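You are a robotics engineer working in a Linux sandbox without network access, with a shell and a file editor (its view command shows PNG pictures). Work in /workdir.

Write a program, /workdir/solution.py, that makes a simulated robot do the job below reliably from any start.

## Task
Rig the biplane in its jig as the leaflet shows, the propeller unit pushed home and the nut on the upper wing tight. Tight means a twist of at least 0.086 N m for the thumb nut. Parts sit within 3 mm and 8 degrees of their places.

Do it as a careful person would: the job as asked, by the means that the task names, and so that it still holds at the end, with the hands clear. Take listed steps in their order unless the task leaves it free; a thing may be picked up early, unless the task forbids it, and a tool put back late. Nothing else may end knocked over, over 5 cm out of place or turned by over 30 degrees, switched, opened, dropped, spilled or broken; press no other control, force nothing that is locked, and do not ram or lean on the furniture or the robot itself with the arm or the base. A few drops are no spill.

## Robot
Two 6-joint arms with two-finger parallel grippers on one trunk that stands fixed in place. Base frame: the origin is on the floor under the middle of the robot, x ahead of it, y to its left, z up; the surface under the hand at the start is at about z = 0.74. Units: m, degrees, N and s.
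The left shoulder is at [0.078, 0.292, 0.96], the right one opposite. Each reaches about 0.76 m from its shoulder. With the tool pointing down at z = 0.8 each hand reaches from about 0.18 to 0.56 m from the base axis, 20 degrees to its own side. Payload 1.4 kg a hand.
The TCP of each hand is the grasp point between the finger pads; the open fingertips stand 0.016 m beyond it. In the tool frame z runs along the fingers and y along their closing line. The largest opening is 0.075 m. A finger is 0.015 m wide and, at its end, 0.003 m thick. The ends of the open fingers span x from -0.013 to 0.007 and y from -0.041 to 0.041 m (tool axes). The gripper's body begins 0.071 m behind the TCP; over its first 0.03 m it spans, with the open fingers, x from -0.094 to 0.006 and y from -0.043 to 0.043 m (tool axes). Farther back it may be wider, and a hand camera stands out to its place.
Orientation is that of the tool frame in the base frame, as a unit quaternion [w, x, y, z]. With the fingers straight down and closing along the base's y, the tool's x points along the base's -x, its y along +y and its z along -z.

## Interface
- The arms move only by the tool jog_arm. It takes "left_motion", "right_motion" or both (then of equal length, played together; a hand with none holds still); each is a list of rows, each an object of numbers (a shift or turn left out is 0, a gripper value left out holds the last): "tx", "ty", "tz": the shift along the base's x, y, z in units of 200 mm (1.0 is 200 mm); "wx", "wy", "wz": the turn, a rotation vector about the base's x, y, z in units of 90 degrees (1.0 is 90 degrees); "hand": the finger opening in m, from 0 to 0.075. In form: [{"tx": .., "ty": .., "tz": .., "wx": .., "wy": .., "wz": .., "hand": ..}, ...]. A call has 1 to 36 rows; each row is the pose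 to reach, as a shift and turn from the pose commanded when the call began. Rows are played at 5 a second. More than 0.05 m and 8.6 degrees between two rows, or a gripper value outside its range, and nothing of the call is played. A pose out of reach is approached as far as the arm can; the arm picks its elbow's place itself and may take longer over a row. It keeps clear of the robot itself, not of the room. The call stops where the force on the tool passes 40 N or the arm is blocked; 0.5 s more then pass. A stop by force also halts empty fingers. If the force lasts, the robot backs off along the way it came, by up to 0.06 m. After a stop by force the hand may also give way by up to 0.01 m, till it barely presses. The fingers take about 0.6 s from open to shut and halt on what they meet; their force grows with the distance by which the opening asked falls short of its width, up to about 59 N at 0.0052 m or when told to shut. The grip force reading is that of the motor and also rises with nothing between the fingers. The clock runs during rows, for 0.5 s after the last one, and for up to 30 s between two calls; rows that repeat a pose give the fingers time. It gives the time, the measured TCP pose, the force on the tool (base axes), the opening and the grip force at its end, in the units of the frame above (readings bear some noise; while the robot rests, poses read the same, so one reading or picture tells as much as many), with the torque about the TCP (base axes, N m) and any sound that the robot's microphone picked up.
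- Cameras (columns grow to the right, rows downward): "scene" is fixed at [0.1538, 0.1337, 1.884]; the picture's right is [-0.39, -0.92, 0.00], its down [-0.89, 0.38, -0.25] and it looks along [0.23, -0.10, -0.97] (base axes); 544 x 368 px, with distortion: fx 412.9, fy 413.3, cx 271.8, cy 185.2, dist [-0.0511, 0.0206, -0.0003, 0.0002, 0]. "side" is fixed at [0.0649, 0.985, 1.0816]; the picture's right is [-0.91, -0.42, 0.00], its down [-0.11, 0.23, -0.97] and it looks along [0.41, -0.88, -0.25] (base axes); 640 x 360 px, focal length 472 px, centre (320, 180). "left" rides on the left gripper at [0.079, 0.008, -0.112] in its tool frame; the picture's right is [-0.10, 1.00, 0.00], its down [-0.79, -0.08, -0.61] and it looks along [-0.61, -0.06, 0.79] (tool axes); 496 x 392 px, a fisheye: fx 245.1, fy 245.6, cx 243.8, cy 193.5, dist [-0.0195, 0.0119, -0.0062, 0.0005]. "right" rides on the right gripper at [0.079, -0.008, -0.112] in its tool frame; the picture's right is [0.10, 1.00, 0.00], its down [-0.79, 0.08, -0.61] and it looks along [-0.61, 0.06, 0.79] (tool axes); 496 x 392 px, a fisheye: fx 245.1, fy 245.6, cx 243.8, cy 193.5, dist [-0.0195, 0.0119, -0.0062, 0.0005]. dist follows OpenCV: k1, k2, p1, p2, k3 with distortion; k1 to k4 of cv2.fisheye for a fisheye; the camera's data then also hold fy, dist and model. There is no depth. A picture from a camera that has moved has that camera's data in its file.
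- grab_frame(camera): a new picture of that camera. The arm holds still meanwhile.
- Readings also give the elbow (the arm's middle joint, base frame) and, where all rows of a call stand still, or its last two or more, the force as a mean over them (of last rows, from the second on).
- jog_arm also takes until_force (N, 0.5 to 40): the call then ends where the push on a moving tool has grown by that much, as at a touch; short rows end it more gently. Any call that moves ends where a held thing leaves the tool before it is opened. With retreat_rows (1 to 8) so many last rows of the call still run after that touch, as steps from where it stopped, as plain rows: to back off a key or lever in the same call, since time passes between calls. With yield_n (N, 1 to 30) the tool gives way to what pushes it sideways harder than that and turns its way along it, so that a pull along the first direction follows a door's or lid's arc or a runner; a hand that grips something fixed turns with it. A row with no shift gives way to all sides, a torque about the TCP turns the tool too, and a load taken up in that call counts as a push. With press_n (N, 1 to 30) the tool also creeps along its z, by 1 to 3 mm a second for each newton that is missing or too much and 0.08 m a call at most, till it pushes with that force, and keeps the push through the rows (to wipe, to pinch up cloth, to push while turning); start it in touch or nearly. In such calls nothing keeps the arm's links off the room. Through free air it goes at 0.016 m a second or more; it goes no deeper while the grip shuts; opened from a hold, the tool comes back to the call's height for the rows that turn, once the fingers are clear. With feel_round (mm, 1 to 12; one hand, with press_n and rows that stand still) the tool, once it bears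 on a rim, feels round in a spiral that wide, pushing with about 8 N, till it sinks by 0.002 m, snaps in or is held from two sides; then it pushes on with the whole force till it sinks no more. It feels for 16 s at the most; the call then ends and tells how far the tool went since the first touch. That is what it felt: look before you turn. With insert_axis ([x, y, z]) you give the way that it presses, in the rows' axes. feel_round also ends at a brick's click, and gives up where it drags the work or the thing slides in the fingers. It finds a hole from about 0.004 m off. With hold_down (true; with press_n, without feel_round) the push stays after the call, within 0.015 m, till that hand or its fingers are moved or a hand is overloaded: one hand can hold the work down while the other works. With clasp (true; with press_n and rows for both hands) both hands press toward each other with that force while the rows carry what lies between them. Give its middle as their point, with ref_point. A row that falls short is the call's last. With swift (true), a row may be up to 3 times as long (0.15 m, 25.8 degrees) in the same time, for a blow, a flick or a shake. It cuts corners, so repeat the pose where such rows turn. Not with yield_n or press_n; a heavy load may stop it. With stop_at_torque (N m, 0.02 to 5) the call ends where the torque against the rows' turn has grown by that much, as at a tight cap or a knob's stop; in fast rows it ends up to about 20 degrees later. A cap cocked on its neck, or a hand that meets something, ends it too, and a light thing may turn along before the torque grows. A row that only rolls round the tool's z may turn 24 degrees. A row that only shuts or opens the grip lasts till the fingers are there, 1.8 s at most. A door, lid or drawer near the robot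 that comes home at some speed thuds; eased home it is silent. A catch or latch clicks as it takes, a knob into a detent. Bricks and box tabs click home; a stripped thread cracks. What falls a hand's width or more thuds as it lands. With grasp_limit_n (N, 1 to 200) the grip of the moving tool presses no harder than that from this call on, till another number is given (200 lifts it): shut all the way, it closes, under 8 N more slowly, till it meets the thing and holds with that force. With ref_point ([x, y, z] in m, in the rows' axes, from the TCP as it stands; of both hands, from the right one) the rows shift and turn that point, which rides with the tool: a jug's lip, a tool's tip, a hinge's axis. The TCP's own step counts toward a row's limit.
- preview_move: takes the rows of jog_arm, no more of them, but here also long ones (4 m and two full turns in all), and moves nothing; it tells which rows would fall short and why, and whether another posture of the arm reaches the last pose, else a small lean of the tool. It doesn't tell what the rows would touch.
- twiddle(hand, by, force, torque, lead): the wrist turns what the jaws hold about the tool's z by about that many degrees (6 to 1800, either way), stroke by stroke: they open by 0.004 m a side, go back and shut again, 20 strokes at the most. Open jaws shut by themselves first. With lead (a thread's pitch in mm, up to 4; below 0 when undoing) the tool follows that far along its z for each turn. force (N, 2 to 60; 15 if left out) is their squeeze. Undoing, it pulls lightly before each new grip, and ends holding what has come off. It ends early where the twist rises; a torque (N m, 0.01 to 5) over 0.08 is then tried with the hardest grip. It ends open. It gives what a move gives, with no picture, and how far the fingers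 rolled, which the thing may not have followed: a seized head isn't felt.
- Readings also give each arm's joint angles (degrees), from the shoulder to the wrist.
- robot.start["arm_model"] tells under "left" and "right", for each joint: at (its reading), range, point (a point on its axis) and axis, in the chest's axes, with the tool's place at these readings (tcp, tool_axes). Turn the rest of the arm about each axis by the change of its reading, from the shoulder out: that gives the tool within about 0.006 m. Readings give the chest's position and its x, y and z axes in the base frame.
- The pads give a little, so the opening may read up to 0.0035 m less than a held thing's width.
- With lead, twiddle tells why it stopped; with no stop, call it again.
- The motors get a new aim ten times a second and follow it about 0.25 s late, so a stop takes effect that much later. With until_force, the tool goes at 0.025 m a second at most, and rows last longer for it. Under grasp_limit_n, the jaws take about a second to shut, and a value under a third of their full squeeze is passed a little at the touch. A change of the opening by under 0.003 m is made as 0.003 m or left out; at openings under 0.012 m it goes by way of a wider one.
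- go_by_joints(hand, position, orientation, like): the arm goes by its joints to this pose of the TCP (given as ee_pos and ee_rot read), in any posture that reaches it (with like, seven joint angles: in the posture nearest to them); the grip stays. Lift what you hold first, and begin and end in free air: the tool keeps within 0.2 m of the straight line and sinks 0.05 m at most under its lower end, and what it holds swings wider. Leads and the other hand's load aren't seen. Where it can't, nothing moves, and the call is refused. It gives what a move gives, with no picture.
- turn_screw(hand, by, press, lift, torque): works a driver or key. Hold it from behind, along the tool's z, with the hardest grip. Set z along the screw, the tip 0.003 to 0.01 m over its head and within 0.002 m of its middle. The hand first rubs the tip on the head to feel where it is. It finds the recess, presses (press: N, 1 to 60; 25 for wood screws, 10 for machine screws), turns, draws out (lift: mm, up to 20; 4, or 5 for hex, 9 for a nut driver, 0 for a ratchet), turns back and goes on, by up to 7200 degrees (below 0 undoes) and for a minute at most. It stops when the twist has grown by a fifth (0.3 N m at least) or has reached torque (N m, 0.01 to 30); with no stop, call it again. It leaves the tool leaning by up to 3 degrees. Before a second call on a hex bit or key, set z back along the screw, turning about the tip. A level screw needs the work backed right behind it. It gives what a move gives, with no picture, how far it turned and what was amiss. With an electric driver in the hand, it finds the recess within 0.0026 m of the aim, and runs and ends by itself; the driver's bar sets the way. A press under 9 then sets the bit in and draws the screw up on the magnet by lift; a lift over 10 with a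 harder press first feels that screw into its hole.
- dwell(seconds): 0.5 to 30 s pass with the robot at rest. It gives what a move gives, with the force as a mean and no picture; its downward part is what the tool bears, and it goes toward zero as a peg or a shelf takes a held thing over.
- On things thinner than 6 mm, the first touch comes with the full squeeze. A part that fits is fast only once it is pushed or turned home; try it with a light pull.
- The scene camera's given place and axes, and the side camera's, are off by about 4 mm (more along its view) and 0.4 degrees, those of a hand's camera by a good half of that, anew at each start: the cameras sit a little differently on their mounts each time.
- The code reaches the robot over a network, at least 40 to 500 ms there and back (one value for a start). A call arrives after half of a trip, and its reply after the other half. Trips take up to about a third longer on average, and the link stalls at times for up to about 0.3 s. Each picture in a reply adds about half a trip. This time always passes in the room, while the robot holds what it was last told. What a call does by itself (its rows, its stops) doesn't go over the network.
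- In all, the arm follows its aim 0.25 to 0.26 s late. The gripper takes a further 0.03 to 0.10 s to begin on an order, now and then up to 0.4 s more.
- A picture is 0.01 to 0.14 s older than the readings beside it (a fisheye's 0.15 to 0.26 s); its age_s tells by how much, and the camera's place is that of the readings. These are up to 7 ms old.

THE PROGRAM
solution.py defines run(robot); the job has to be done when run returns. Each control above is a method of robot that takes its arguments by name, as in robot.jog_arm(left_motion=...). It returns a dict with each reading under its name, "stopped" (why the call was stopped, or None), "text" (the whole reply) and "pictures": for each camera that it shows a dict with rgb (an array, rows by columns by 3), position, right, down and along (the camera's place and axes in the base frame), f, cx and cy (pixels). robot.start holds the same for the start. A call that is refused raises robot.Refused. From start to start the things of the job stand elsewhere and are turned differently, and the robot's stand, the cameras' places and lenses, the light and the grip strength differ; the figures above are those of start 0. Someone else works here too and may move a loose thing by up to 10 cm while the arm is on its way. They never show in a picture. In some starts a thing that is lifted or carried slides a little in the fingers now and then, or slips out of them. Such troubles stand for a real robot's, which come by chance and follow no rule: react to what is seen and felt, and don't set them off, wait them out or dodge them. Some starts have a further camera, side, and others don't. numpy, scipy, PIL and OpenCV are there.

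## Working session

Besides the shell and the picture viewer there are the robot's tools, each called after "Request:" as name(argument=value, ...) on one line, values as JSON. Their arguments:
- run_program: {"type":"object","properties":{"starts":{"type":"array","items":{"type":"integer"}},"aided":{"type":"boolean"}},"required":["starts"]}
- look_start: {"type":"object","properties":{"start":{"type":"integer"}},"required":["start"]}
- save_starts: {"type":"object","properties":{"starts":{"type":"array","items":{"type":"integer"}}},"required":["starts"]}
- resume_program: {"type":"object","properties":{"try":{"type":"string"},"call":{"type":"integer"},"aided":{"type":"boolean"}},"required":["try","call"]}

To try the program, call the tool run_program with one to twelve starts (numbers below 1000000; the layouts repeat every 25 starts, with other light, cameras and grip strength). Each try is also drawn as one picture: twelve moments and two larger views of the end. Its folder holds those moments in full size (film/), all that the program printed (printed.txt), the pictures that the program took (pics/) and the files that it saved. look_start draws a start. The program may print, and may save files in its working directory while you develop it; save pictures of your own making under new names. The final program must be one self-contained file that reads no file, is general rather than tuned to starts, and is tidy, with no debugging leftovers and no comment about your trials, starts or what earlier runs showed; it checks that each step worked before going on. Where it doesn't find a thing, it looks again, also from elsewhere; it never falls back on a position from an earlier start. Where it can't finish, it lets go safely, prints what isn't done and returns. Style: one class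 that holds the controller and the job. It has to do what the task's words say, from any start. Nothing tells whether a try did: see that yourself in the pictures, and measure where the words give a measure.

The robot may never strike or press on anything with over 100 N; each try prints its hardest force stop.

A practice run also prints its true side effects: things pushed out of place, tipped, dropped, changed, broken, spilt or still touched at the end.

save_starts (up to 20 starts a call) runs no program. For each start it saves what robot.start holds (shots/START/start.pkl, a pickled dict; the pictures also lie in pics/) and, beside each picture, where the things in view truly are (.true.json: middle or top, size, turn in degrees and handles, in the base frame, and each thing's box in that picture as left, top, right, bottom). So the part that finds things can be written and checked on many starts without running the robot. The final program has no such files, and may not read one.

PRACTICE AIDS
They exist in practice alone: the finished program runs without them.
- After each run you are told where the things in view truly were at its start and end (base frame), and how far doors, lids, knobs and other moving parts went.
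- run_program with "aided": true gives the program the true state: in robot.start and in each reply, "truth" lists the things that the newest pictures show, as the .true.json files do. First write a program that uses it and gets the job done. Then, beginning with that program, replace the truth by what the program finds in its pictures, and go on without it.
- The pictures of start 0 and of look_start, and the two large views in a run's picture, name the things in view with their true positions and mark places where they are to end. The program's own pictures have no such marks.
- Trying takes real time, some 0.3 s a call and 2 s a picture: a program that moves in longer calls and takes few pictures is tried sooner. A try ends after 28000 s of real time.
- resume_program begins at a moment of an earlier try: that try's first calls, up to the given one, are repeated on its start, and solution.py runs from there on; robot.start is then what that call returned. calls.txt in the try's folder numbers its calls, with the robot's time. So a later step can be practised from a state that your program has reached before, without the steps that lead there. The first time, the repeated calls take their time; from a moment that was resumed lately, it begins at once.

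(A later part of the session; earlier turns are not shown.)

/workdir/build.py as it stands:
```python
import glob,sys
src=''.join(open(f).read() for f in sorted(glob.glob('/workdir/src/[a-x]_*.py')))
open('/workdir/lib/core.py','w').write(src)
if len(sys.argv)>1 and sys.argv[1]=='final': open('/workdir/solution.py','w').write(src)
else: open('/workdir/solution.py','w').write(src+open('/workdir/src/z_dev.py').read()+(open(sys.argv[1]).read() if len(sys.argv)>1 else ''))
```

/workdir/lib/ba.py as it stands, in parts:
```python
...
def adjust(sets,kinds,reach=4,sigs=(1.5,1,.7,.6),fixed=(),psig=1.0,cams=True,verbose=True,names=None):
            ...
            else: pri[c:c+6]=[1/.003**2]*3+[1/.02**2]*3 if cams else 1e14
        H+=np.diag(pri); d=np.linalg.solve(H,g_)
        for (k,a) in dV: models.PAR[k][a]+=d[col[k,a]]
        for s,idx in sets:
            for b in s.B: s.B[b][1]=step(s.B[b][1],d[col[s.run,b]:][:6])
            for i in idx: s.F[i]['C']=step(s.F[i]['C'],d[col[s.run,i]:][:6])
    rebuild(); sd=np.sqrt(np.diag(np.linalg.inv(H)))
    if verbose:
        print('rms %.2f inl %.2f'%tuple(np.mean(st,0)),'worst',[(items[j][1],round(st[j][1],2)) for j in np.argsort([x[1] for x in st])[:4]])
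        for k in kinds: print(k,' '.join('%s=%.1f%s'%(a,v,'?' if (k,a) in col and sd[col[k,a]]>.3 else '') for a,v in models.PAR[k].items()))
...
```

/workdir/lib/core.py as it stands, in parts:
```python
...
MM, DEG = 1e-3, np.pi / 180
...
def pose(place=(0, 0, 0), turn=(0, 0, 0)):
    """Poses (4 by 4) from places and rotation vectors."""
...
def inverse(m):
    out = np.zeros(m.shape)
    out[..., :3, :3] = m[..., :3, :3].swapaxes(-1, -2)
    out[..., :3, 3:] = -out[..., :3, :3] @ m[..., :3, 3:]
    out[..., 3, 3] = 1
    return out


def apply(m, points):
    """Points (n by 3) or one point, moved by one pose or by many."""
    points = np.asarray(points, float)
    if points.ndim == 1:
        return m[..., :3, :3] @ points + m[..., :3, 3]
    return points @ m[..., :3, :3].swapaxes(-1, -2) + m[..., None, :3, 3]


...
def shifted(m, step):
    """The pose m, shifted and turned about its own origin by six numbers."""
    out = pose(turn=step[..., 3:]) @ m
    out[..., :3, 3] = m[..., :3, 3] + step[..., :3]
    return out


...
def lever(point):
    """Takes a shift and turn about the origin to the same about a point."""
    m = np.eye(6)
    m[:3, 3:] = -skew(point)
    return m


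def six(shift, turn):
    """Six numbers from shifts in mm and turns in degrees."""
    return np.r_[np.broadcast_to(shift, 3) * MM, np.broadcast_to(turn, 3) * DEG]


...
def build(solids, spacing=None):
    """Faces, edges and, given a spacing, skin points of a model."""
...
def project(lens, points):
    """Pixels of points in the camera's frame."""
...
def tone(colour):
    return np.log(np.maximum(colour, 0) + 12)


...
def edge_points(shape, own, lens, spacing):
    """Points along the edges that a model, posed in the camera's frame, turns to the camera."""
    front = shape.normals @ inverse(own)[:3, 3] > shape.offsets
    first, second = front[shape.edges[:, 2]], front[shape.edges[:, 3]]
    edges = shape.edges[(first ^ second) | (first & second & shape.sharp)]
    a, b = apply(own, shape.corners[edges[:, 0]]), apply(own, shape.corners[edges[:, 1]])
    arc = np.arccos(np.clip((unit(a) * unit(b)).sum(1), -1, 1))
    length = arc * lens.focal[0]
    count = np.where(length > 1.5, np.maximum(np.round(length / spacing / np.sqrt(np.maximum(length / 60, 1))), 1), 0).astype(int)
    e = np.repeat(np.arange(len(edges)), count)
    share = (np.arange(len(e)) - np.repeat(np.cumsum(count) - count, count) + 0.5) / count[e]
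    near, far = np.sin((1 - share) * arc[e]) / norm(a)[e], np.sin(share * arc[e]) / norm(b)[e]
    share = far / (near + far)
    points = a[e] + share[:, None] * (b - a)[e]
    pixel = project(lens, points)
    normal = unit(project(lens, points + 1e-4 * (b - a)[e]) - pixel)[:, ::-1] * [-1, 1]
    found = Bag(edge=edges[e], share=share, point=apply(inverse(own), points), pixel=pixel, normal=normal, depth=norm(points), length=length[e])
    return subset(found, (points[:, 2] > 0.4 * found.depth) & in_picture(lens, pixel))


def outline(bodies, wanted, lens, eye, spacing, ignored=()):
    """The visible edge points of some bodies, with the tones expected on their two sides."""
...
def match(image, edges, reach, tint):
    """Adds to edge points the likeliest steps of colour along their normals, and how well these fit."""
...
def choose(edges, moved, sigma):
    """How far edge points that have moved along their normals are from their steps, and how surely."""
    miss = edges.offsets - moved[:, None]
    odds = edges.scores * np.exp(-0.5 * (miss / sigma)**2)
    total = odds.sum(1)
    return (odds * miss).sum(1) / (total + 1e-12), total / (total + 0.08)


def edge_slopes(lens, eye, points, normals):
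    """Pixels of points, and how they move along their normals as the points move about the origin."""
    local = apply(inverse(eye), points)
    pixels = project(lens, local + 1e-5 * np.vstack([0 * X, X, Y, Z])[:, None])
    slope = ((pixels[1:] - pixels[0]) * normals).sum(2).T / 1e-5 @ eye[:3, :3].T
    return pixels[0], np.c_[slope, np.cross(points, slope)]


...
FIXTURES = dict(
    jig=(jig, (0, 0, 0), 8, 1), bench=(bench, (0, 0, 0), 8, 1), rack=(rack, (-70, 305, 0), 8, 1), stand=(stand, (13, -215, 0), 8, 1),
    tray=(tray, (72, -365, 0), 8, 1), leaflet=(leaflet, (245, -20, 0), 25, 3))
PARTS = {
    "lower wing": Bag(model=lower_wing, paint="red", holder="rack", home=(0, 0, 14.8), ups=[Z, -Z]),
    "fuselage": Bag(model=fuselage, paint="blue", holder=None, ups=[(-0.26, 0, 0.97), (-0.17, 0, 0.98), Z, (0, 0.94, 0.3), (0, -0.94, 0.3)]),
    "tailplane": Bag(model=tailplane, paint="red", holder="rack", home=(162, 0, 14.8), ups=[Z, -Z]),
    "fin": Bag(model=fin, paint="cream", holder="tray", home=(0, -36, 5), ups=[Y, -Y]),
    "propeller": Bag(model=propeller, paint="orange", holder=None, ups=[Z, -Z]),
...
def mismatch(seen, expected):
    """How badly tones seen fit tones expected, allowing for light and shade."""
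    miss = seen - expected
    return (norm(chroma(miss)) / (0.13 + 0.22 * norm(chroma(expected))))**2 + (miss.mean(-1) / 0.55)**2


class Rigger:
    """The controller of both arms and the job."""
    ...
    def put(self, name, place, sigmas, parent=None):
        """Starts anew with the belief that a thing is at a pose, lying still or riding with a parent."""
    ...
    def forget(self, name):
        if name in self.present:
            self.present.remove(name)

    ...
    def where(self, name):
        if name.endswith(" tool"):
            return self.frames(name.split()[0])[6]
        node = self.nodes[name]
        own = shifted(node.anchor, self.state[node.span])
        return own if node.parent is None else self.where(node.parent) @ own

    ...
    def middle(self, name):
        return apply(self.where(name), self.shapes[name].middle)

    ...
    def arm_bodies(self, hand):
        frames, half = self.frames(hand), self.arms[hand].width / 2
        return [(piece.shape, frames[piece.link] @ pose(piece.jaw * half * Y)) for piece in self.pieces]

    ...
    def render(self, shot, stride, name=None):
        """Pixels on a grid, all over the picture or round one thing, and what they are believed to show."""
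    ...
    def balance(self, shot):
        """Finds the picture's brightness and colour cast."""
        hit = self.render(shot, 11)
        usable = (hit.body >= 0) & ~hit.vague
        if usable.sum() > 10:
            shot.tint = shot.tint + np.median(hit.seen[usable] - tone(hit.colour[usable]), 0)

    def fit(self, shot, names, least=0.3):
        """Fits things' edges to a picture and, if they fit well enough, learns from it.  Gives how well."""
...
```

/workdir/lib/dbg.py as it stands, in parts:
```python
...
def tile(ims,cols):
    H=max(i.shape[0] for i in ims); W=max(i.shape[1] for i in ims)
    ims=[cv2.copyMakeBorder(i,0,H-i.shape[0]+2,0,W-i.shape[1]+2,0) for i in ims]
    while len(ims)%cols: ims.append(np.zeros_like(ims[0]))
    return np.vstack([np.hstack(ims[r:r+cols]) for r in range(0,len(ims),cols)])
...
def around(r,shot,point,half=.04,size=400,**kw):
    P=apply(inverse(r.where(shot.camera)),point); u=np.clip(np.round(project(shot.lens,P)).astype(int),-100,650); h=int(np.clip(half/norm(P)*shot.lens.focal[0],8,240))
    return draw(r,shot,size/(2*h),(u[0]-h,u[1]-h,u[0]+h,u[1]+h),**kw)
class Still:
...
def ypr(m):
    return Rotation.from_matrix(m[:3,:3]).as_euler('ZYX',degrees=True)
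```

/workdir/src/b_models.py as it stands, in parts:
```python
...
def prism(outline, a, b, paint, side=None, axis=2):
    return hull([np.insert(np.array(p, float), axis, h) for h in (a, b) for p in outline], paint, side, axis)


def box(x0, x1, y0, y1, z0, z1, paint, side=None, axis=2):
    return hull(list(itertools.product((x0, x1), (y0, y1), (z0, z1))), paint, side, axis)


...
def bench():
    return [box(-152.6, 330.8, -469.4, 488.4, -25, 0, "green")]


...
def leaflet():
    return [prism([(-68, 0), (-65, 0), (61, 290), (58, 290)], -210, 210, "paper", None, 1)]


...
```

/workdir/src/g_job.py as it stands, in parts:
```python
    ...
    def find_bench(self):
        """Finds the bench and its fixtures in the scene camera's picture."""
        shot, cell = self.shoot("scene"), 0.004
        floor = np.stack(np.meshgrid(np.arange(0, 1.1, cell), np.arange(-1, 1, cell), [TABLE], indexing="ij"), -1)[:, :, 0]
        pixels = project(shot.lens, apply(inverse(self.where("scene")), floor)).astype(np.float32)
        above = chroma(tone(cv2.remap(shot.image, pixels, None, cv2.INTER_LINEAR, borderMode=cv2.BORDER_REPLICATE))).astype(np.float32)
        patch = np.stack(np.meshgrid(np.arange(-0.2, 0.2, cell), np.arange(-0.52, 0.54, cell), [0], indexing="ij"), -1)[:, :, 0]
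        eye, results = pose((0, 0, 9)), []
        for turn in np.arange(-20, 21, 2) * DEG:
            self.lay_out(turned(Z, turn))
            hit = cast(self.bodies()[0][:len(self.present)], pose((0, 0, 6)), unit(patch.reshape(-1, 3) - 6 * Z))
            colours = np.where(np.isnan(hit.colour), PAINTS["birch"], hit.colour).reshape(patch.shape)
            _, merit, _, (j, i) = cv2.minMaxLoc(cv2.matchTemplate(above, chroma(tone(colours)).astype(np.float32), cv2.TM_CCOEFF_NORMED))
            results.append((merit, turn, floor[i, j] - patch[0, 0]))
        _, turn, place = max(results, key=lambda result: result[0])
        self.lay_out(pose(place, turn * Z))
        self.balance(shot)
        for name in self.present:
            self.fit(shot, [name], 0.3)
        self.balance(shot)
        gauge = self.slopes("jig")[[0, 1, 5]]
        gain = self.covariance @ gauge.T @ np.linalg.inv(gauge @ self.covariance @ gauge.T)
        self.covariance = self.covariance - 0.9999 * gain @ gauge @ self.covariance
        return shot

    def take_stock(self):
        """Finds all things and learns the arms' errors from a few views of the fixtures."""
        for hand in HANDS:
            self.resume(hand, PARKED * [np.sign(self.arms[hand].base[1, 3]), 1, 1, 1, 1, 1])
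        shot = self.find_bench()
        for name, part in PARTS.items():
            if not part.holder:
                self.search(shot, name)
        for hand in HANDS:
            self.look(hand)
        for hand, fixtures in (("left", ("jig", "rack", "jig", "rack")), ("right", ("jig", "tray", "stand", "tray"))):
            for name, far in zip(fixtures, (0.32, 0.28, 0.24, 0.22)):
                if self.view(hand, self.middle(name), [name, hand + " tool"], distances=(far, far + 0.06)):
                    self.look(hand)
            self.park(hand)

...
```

View /workdir/v/a.png

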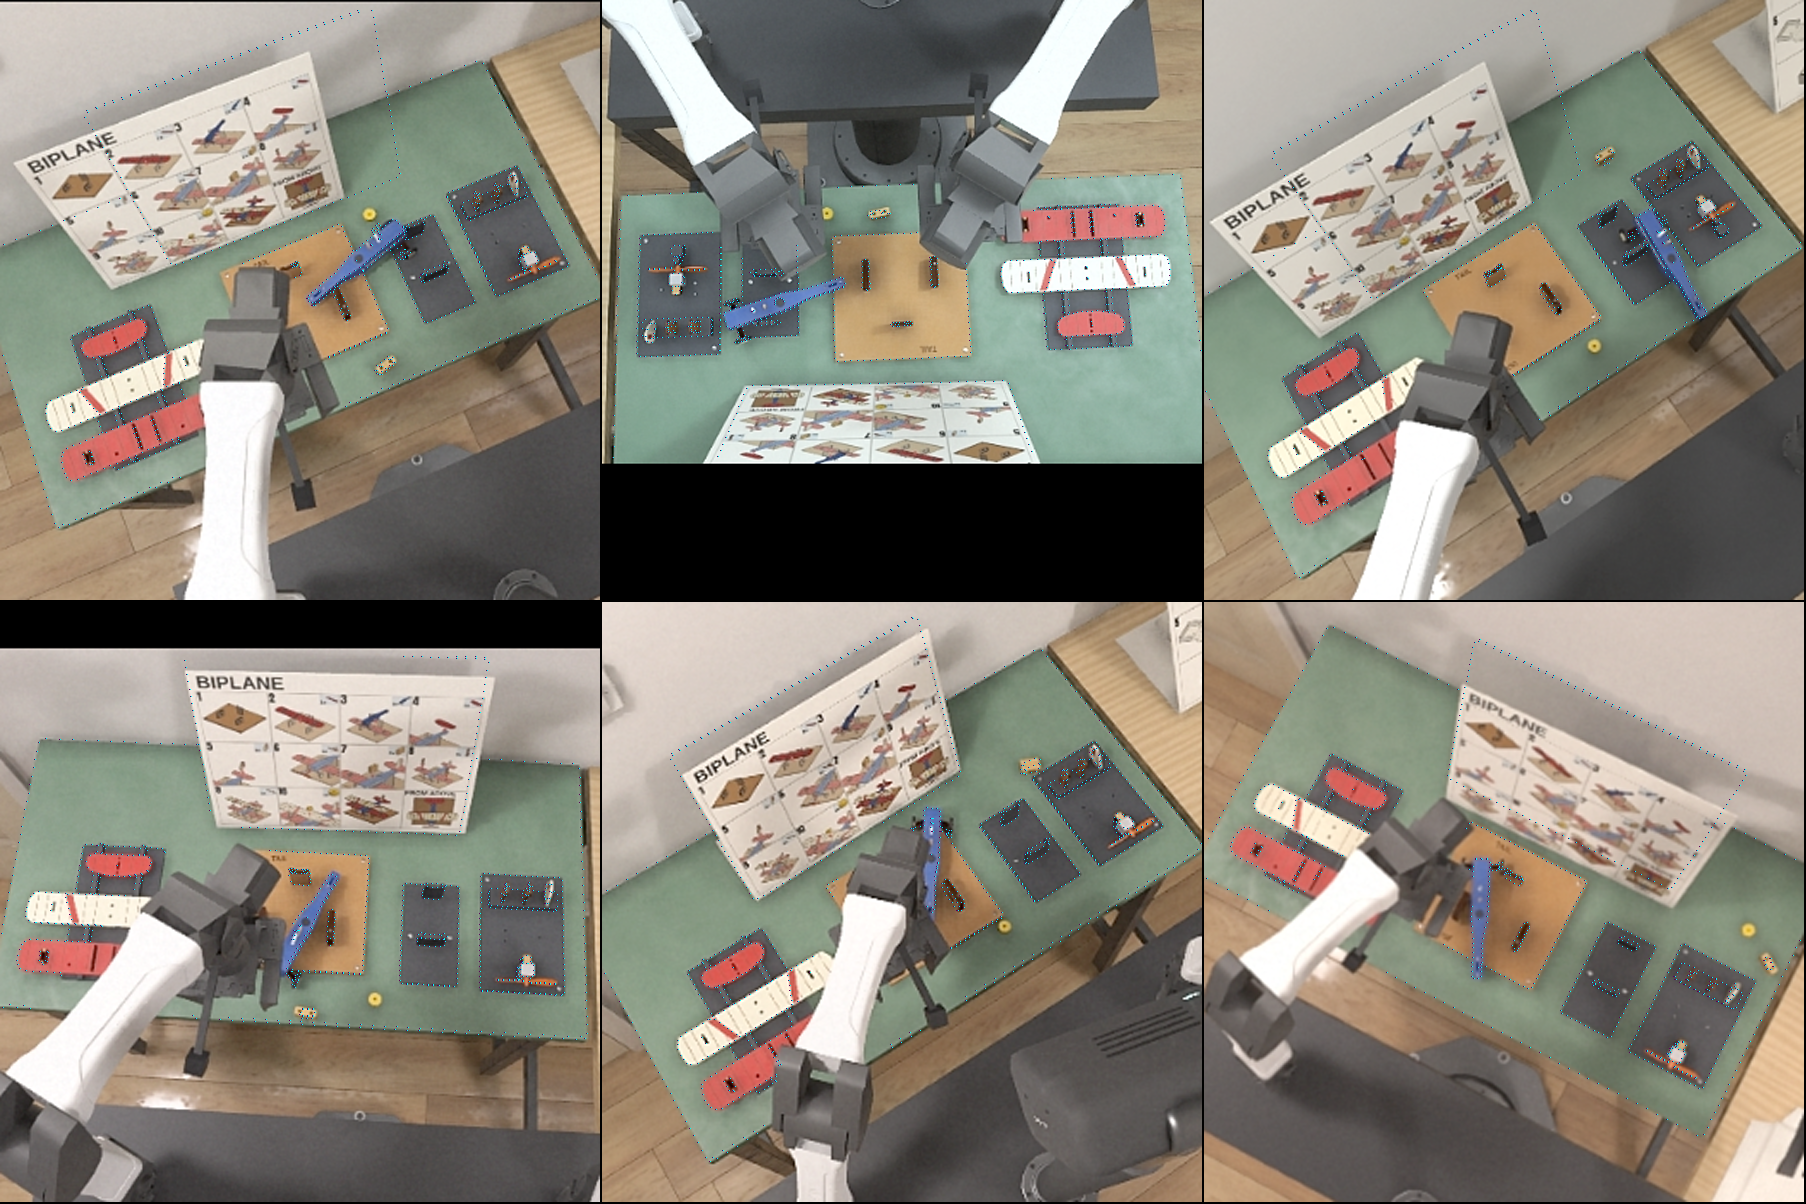

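```bash
cd /workdir && df -h . | tail -1; ls runs/009_start36/pics | head; head -8 runs/009_start36/calls.txt
python3 - <<'E'
s=open('src/c_vision.py').read()
s=s.replace('''    count = np.where(length > 1.5, np.maximum(np.round(length / spacing / np.sqrt(np.maximum(length / 60, 1))), 1), 0).astype(int)
''','''    due = length / np.minimum(spacing * np.sqrt(np.maximum(length / 60, 1)), np.maximum(length, 2))
    count = np.where(due < 1, np.diff(np.floor(np.cumsum(due * (due < 1))), prepend=0), np.round(due)).astype(int)
''')
open('src/c_vision.py','w').write(s)
s=open('src/g_job.py').read()
s=s.replace('''        for name in self.present:
            self.fit(shot, [name], 0.3)
        self.balance(shot)
''','''        self.forget("leaflet")
        for name in sorted(self.present, key=lambda name: name != "bench"):
            self.fit(shot, [name], 0.3)
        self.balance(shot)
        self.find_leaflet(shot)
''').replace('''    def take_stock(self):''','''    def find_leaflet(self, shot):
        """Finds the leaflet, which stands somewhere behind the jig, by the bench that it hides."""
        self.forget("leaflet")
        hit = self.render(shot, 3)
        usable = (hit.body == self.present.index("bench")) & ~hit.vague
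        hidden = np.where(mismatch(hit.seen, tone(hit.colour)) > 1.5, 1.0, -1.0) * usable
        places = self.where("jig") @ pose(self.rng.uniform((0.18, -0.25, 0), (0.33, 0.25, 0), (3000, 3)), self.rng.normal(size=(3000, 1)) * 3 * DEG * Z)
        outlines = project(shot.lens, apply(inverse(self.where("scene")) @ places, self.shapes["leaflet"].corners)) / 3
        merits = []
        for corners in outlines:
            covered = cv2.fillConvexPoly(np.zeros(hit.grid, np.float32), cv2.convexHull(np.int32(16 * corners)), 1, shift=4)
            merits.append(covered.ravel() @ hidden)
        self.put("leaflet", places[np.argmax(merits)], six((6, 6, 0.1), (0.3, 0.3, 2)))
        self.fit(shot, ["leaflet"])

    def take_stock(self):''').replace("eye, results = pose((0, 0, 9)), []","results = []")
open('src/g_job.py','w').write(s)
E
cat > tools/refit.py <<'E'
"""bundle adjustment of the numeric literals of model functions over snapshots (r, shot)"""
import ast,inspect,core
from dbg import *
class Lit:
    def __init__(s,fn,skip=()):
        s.fn=fn; s.src=inspect.getsource(fn); s.tree=ast.parse(s.src); s.nodes=[]
        bad=set()
        for n in ast.walk(s.tree):
            if isinstance(n,ast.keyword): bad.add(id(n.value))
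            if isinstance(n,ast.BinOp) and isinstance(n.op,ast.Div): bad.add(id(n.right))
        s.V0=s.verts()
        for n in sorted((n for n in ast.walk(s.tree) if isinstance(n,ast.Constant) and type(n.value) in(int,float)),key=lambda n:(n.lineno,n.col_offset)):
            if id(n) in bad or n.value==0 or n.value in skip: continue
            v=n.value; n.value=v+.01
            try: V=s.verts(); ok=V.shape==s.V0.shape
            except Exception: ok=False
            n.value=v
            if ok: n.d=(V-s.V0)/.01; n.v0=v; s.nodes.append(n)
    def solids(s):
        g=dict(vars(core)); exec(compile(s.tree,'x','exec'),g); return g[s.fn.__name__]()
    def verts(s): return np.vstack([x[0] for x in s.solids()])*MM
    def text(s,sd):
        L=s.src.split('\n')
        for n,e in sorted(zip(s.nodes,sd),key=lambda a:(-a[0].lineno,-a[0].col_offset)):
            l=L[n.lineno-1]; L[n.lineno-1]=l[:n.col_offset]+('%g'%n.v0)+('?' if e>.35 else '' if abs(n.value-n.v0)<.15 else '>%.1f'%n.value)+l[n.end_col_offset:]
        return '\n'.join(L)
def model_of(name): return PARTS[name].model if name in PARTS else FIXTURES[name][0]
def refit(items,fns,passes=((4,1.5),(3,1),(3,.7),(3,.6)),psig=1.,skip={},camsig=six(2,1),thingsig=six(1,1),planar=()):
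    """items: list of (r,shot,key) ; key(name)-> id under which that thing's pose is shared (None: skip the thing)"""
    lits={f:Lit(f,skip.get(f.__name__,())) for f in fns}; col={}; n=0
    for f,l in lits.items(): col[f]=n; n+=len(l.nodes)
    poses={}; npar=n
    for i,(r,shot,key) in enumerate(items):
        W={k:r.where(k) for k in r.present+[shot.camera]}; J=inverse(W['jig'])
        r.extra=[(sh,J@p) for sh,p in r.arm_bodies('left')+r.arm_bodies('right')]; r.W={k:J@v for k,v in W.items()}
        for k in r.present:
            if key(k) is not None: poses[key(k)]=[r.W[k],k]
        poses['cam',i]=[r.W[shot.camera],None]
    for k in poses: col[k]=n; n+=6
    for reach,sg in passes:
        shapes={f:build(l.solids()) for f,l in lits.items()}; H=np.zeros((n,n)); g=np.zeros(n); st=[]
        for i,(r,shot,key) in enumerate(items):
            B=[(shapes.get(model_of(k),r.shapes[k]),poses[key(k)][0] if key(k) is not None else r.W[k]) for k in r.present]; eye=poses['cam',i][0]
            want=[j for j,k in enumerate(r.present) if key(k) is not None]
            e=outline(B+r.extra,want,shot.lens,eye,5,[j for j in range(len(B)+len(r.extra)) if j not in want])
            if len(e.depth)<6: continue
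            match(shot.image,e,reach,shot.tint); P=np.zeros_like(e.point)
            for j in want: P[e.body==j]=apply(B[j][1],e.point[e.body==j])
            _,sl=edge_slopes(shot.lens,eye,P,e.normal); Jm=np.zeros((len(P),n)); c=col['cam',i]; Jm[:,c:c+6]=-sl@lever(-eye[:3,3])
            for j in want:
                k=e.body==j; name=r.present[j]; c=col[key(name)]; Jm[k,c:c+6]=sl[k]@lever(-B[j][1][:3,3]); f=model_of(name)
                if f in lits and k.any():
                    gl=sl[k,:3]@B[j][1][:3,:3]; t=e.share[k,None]
                    for a,nd in enumerate(lits[f].nodes): Jm[k,col[f]+a]=((nd.d[e.edge[k,0]]*(1-t)+nd.d[e.edge[k,1]]*t)*gl).sum(1)
            m,w=choose(e,np.zeros(len(P)),sg); st.append((np.sqrt((w*m*m).sum()/(w.sum()+1e-9)),w.mean())); w=w*e.weight/sg**2
            nz=np.flatnonzero(np.abs(Jm).sum(0)); Jm=Jm[:,nz]; H[np.ix_(nz,nz)]+=Jm.T@(Jm*w[:,None]); g[nz]+=Jm.T@(w*m)
        pri=np.full(n,1/psig**2)
        for k,(p,name) in poses.items():
            c=col[k]; pri[c:c+6]=1/(camsig if name is None else six(.001,.001) if name=='jig' else six((1,1,.001),(.001,.001,1)) if name in FIXTURES or name in planar else thingsig)**2
        C=np.linalg.inv(H+np.diag(pri)); d=C@g
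        for f,l in lits.items():
            for a,nd in enumerate(l.nodes): nd.value+=float(d[col[f]+a])
        for k in poses: poses[k][0]=shifted(poses[k][0],d[col[k]:col[k]+6])
    print('rms %.2f inl %.2f'%tuple(np.mean(st,0)))
    for f,l in lits.items(): print(l.text(np.sqrt(np.diag(C))[col[f]:col[f]+len(l.nodes)]))
    return poses,lits
E
python3 build.py; cat > /tmp/t2.py <<'E'
import sys; sys.path.insert(0,'/workdir/lib')
from dbg import *
from refit import *
items=[];ims=[]
for i in range(25):
    r=Rigger(Still(i)); shot=r.find_bench(); L=inverse(r.where('jig'))@r.where('leaflet'); print(i,(L[:2,3]*1000).round(),ypr(L)[0].round(1),'%.2f'%shot.seen['leaflet'].fit,end=' | ')
    items.append((r,shot,lambda k,i=i:(i,k))); ims.append(around(r,shot,r.middle('leaflet'),.35,450))
p,l=refit(items,[leaflet,bench],passes=((9,4),(8,3),(6,2),(4,1),(3,1)),psig=6,camsig=six(5,.5))
for k in('rack','stand','tray','bench'): A=np.array([np.r_[p[i,k][0][:2,3]*1000,ypr(p[i,k][0])[0]] for i in range(25)]); print(k,np.median(A,0),A.std(0))
cv2.imwrite('/workdir/v/a.png',tile(ims[:8],4))
E
python3 /tmp/t2.py
```

```text
/dev/vda        252G  1.7G   80G   2% /
000_left.json
000_left.png
000_right.json
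000_right.png
000_scene.json
000_scene.png
000_side.json
000_side.png
003_scene.json
003_scene.png
1 1.0 s jog_arm
2 4.2 s jog_arm
3 4.3 s grab_frame
4 8.8 s jog_arm
5 8.9 s grab_frame
6 12.8 s jog_arm
7 12.9 s grab_frame
8 16.6 s jog_arm
0 [250.  73.] -0.1 0.78 | 1 [241. -52.] -1.3 0.78 | 2 [235.  89.] 1.6 0.73 | 3 [254. -53.] 0.3 0.76 | 4 [257.  14.] 2.9 0.77 | 5 [253. -35.] 0.3 0.63 | 6 [267.  12.] 1.1 0.75 | 7 [262.  17.] -1.2 0.71 | 8 [265. -28.] 1.0 0.65 | 9 [298.  51.] -6.9 0.47 | 10 [265.  -1.] -1.8 0.60 | 11 [277.   1.] -4.2 0.57 | 12 [336.  28.] -5.2 0.48 | 13 [246.  95.] 6.4 0.58 | 14 [239.  50.] 2.4 0.70 | 15 [278.  46.] -3.2 0.51 | 16 [240. -50.] -0.1 0.72 | 17 [258.  52.] -0.6 0.80 | 18 [322.  45.] 5.1 0.41 | 19 [330. 219.] -1.4 0.32 | 20 [227. 104.] 0.9 0.65 | 21 [257.  13.] -0.0 0.76 | 22 [328.  34.] -1.3 0.52 | 23 [226. -87.] -3.1 0.75 | 24 [243.  56.] -0.7 0.79 | rms 0.35 inl 0.79
def leaflet():
    return [prism([(-68>70.3, 0), (-65?, 0), (61?, 290?), (58?, 290?)], -210>211.3, 210>210.3, "paper", None, 1)]

def bench():
    return [box(-152.6>152.4, 330.8>329.6, -469.4>469.6, 488.4>487.9, -25?, 0, "green")]

rack [-69.96 304.24  -0.05] [1.51 0.75 0.29]
stand [  12.46 -214.37   -0.03] [0.75 0.35 0.31]
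tray [  71.52 -364.25   -0.14] [1.25 0.8  0.28]
bench [2.81 0.68 0.01] [1.69 1.04 0.26]
```

View /workdir/v/a.png

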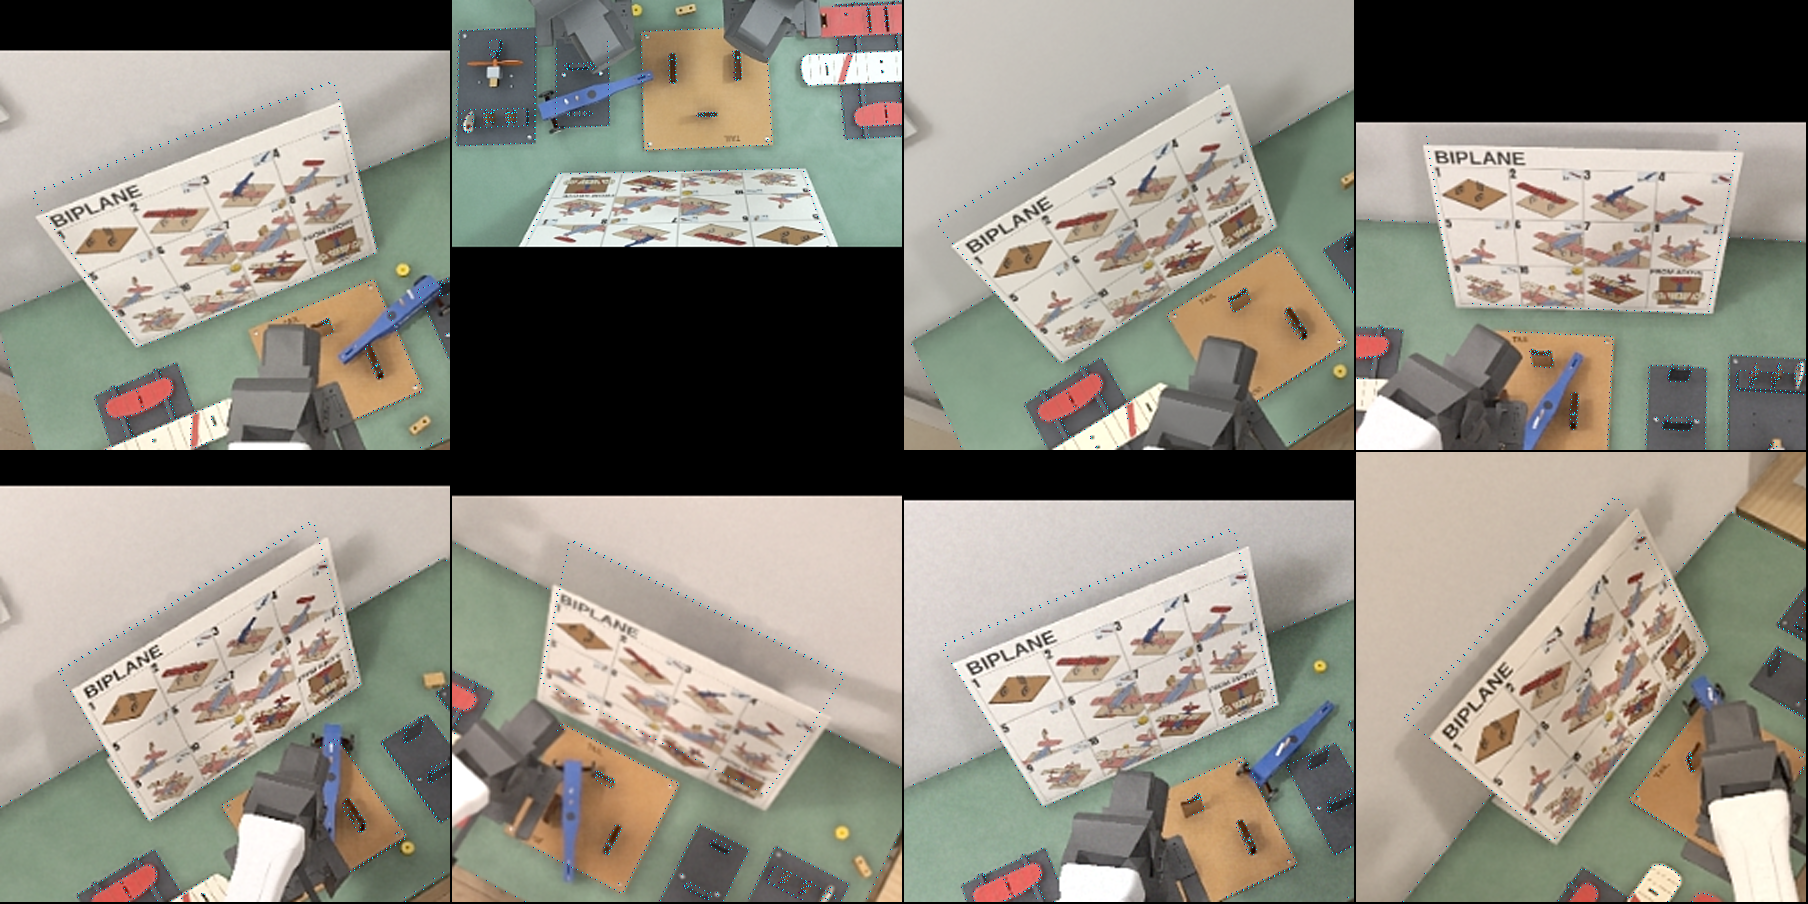

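```bash
cd /workdir && python3 - <<'E'
s=open('src/b_models.py').read()
s=s.replace('''    return [prism([(-68, 0), (-65, 0), (61, 290), (58, 290)], -210, 210, "paper", None, 1)]''','''    return [prism([(x + k, z) for x, z in ((-68, 0), (15, 290)) for k in (0, 3)], -211, 211, "paper", None, 1)]''').replace("box(-152.6, 330.8, -469.4, 488.4, -25","box(-150, 332, -469, 488.6, -25")
open('src/b_models.py','w').write(s)
E
python3 build.py; sed -i 's/\[leaflet,bench\]/[leaflet]/; s/psig=6/psig=6,skip=dict(leaflet=(68,3))/' /tmp/t2.py; python3 /tmp/t2.py
```

```text
0 [251.  77.] 0.4 0.81 | 1 [241. -49.] -1.2 0.87 | 2 [236.  85.] 2.6 0.81 | 3 [254. -56.] 1.5 0.76 | 4 [260.  16.] 4.0 0.78 | 5 [226. -43.] 1.5 0.84 | 6 [269.   7.] 0.9 0.80 | 7 [260.  22.] 1.0 0.81 | 8 [256. -27.] 1.3 0.79 | 9 [304.  49.] -3.6 0.64 | 10 [259.   6.] -2.1 0.71 | 11 [292.   0.] -1.3 0.67 | 12 [320.  34.] -4.3 0.57 | 13 [241.  90.] 1.5 0.73 | 14 [225.  53.] 5.4 0.81 | 15 [282.  77.] -3.2 0.54 | 16 [238. -53.] 1.2 0.78 | 17 [260.  49.] -0.4 0.83 | 18 [322.  27.] 5.6 0.50 | 19 [329. 221.] -0.9 0.38 | 20 [220. 101.] 2.6 0.79 | 21 [261.  20.] 1.6 0.75 | 22 [330.  33.] -1.1 0.52 | 23 [235. -91.] -2.2 0.69 | 24 [246.  51.] 0.5 0.78 | rms 0.35 inl 0.79
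def leaflet():
    return [prism([(x + k, z) for x, z in ((-68, 0), (15?, 290?)) for k in (0, 3)], -211>208.5, 211>210.3, "paper", None, 1)]

rack [-69.99 304.09   0.04] [1.31 0.73 0.27]
stand [  12.6  -214.3    -0.05] [1.03 0.45 0.29]
tray [  71.8  -364.17   -0.11] [1.01 0.67 0.19]
bench [0.6  0.08 0.03] [1.7  0.96 0.21]
```

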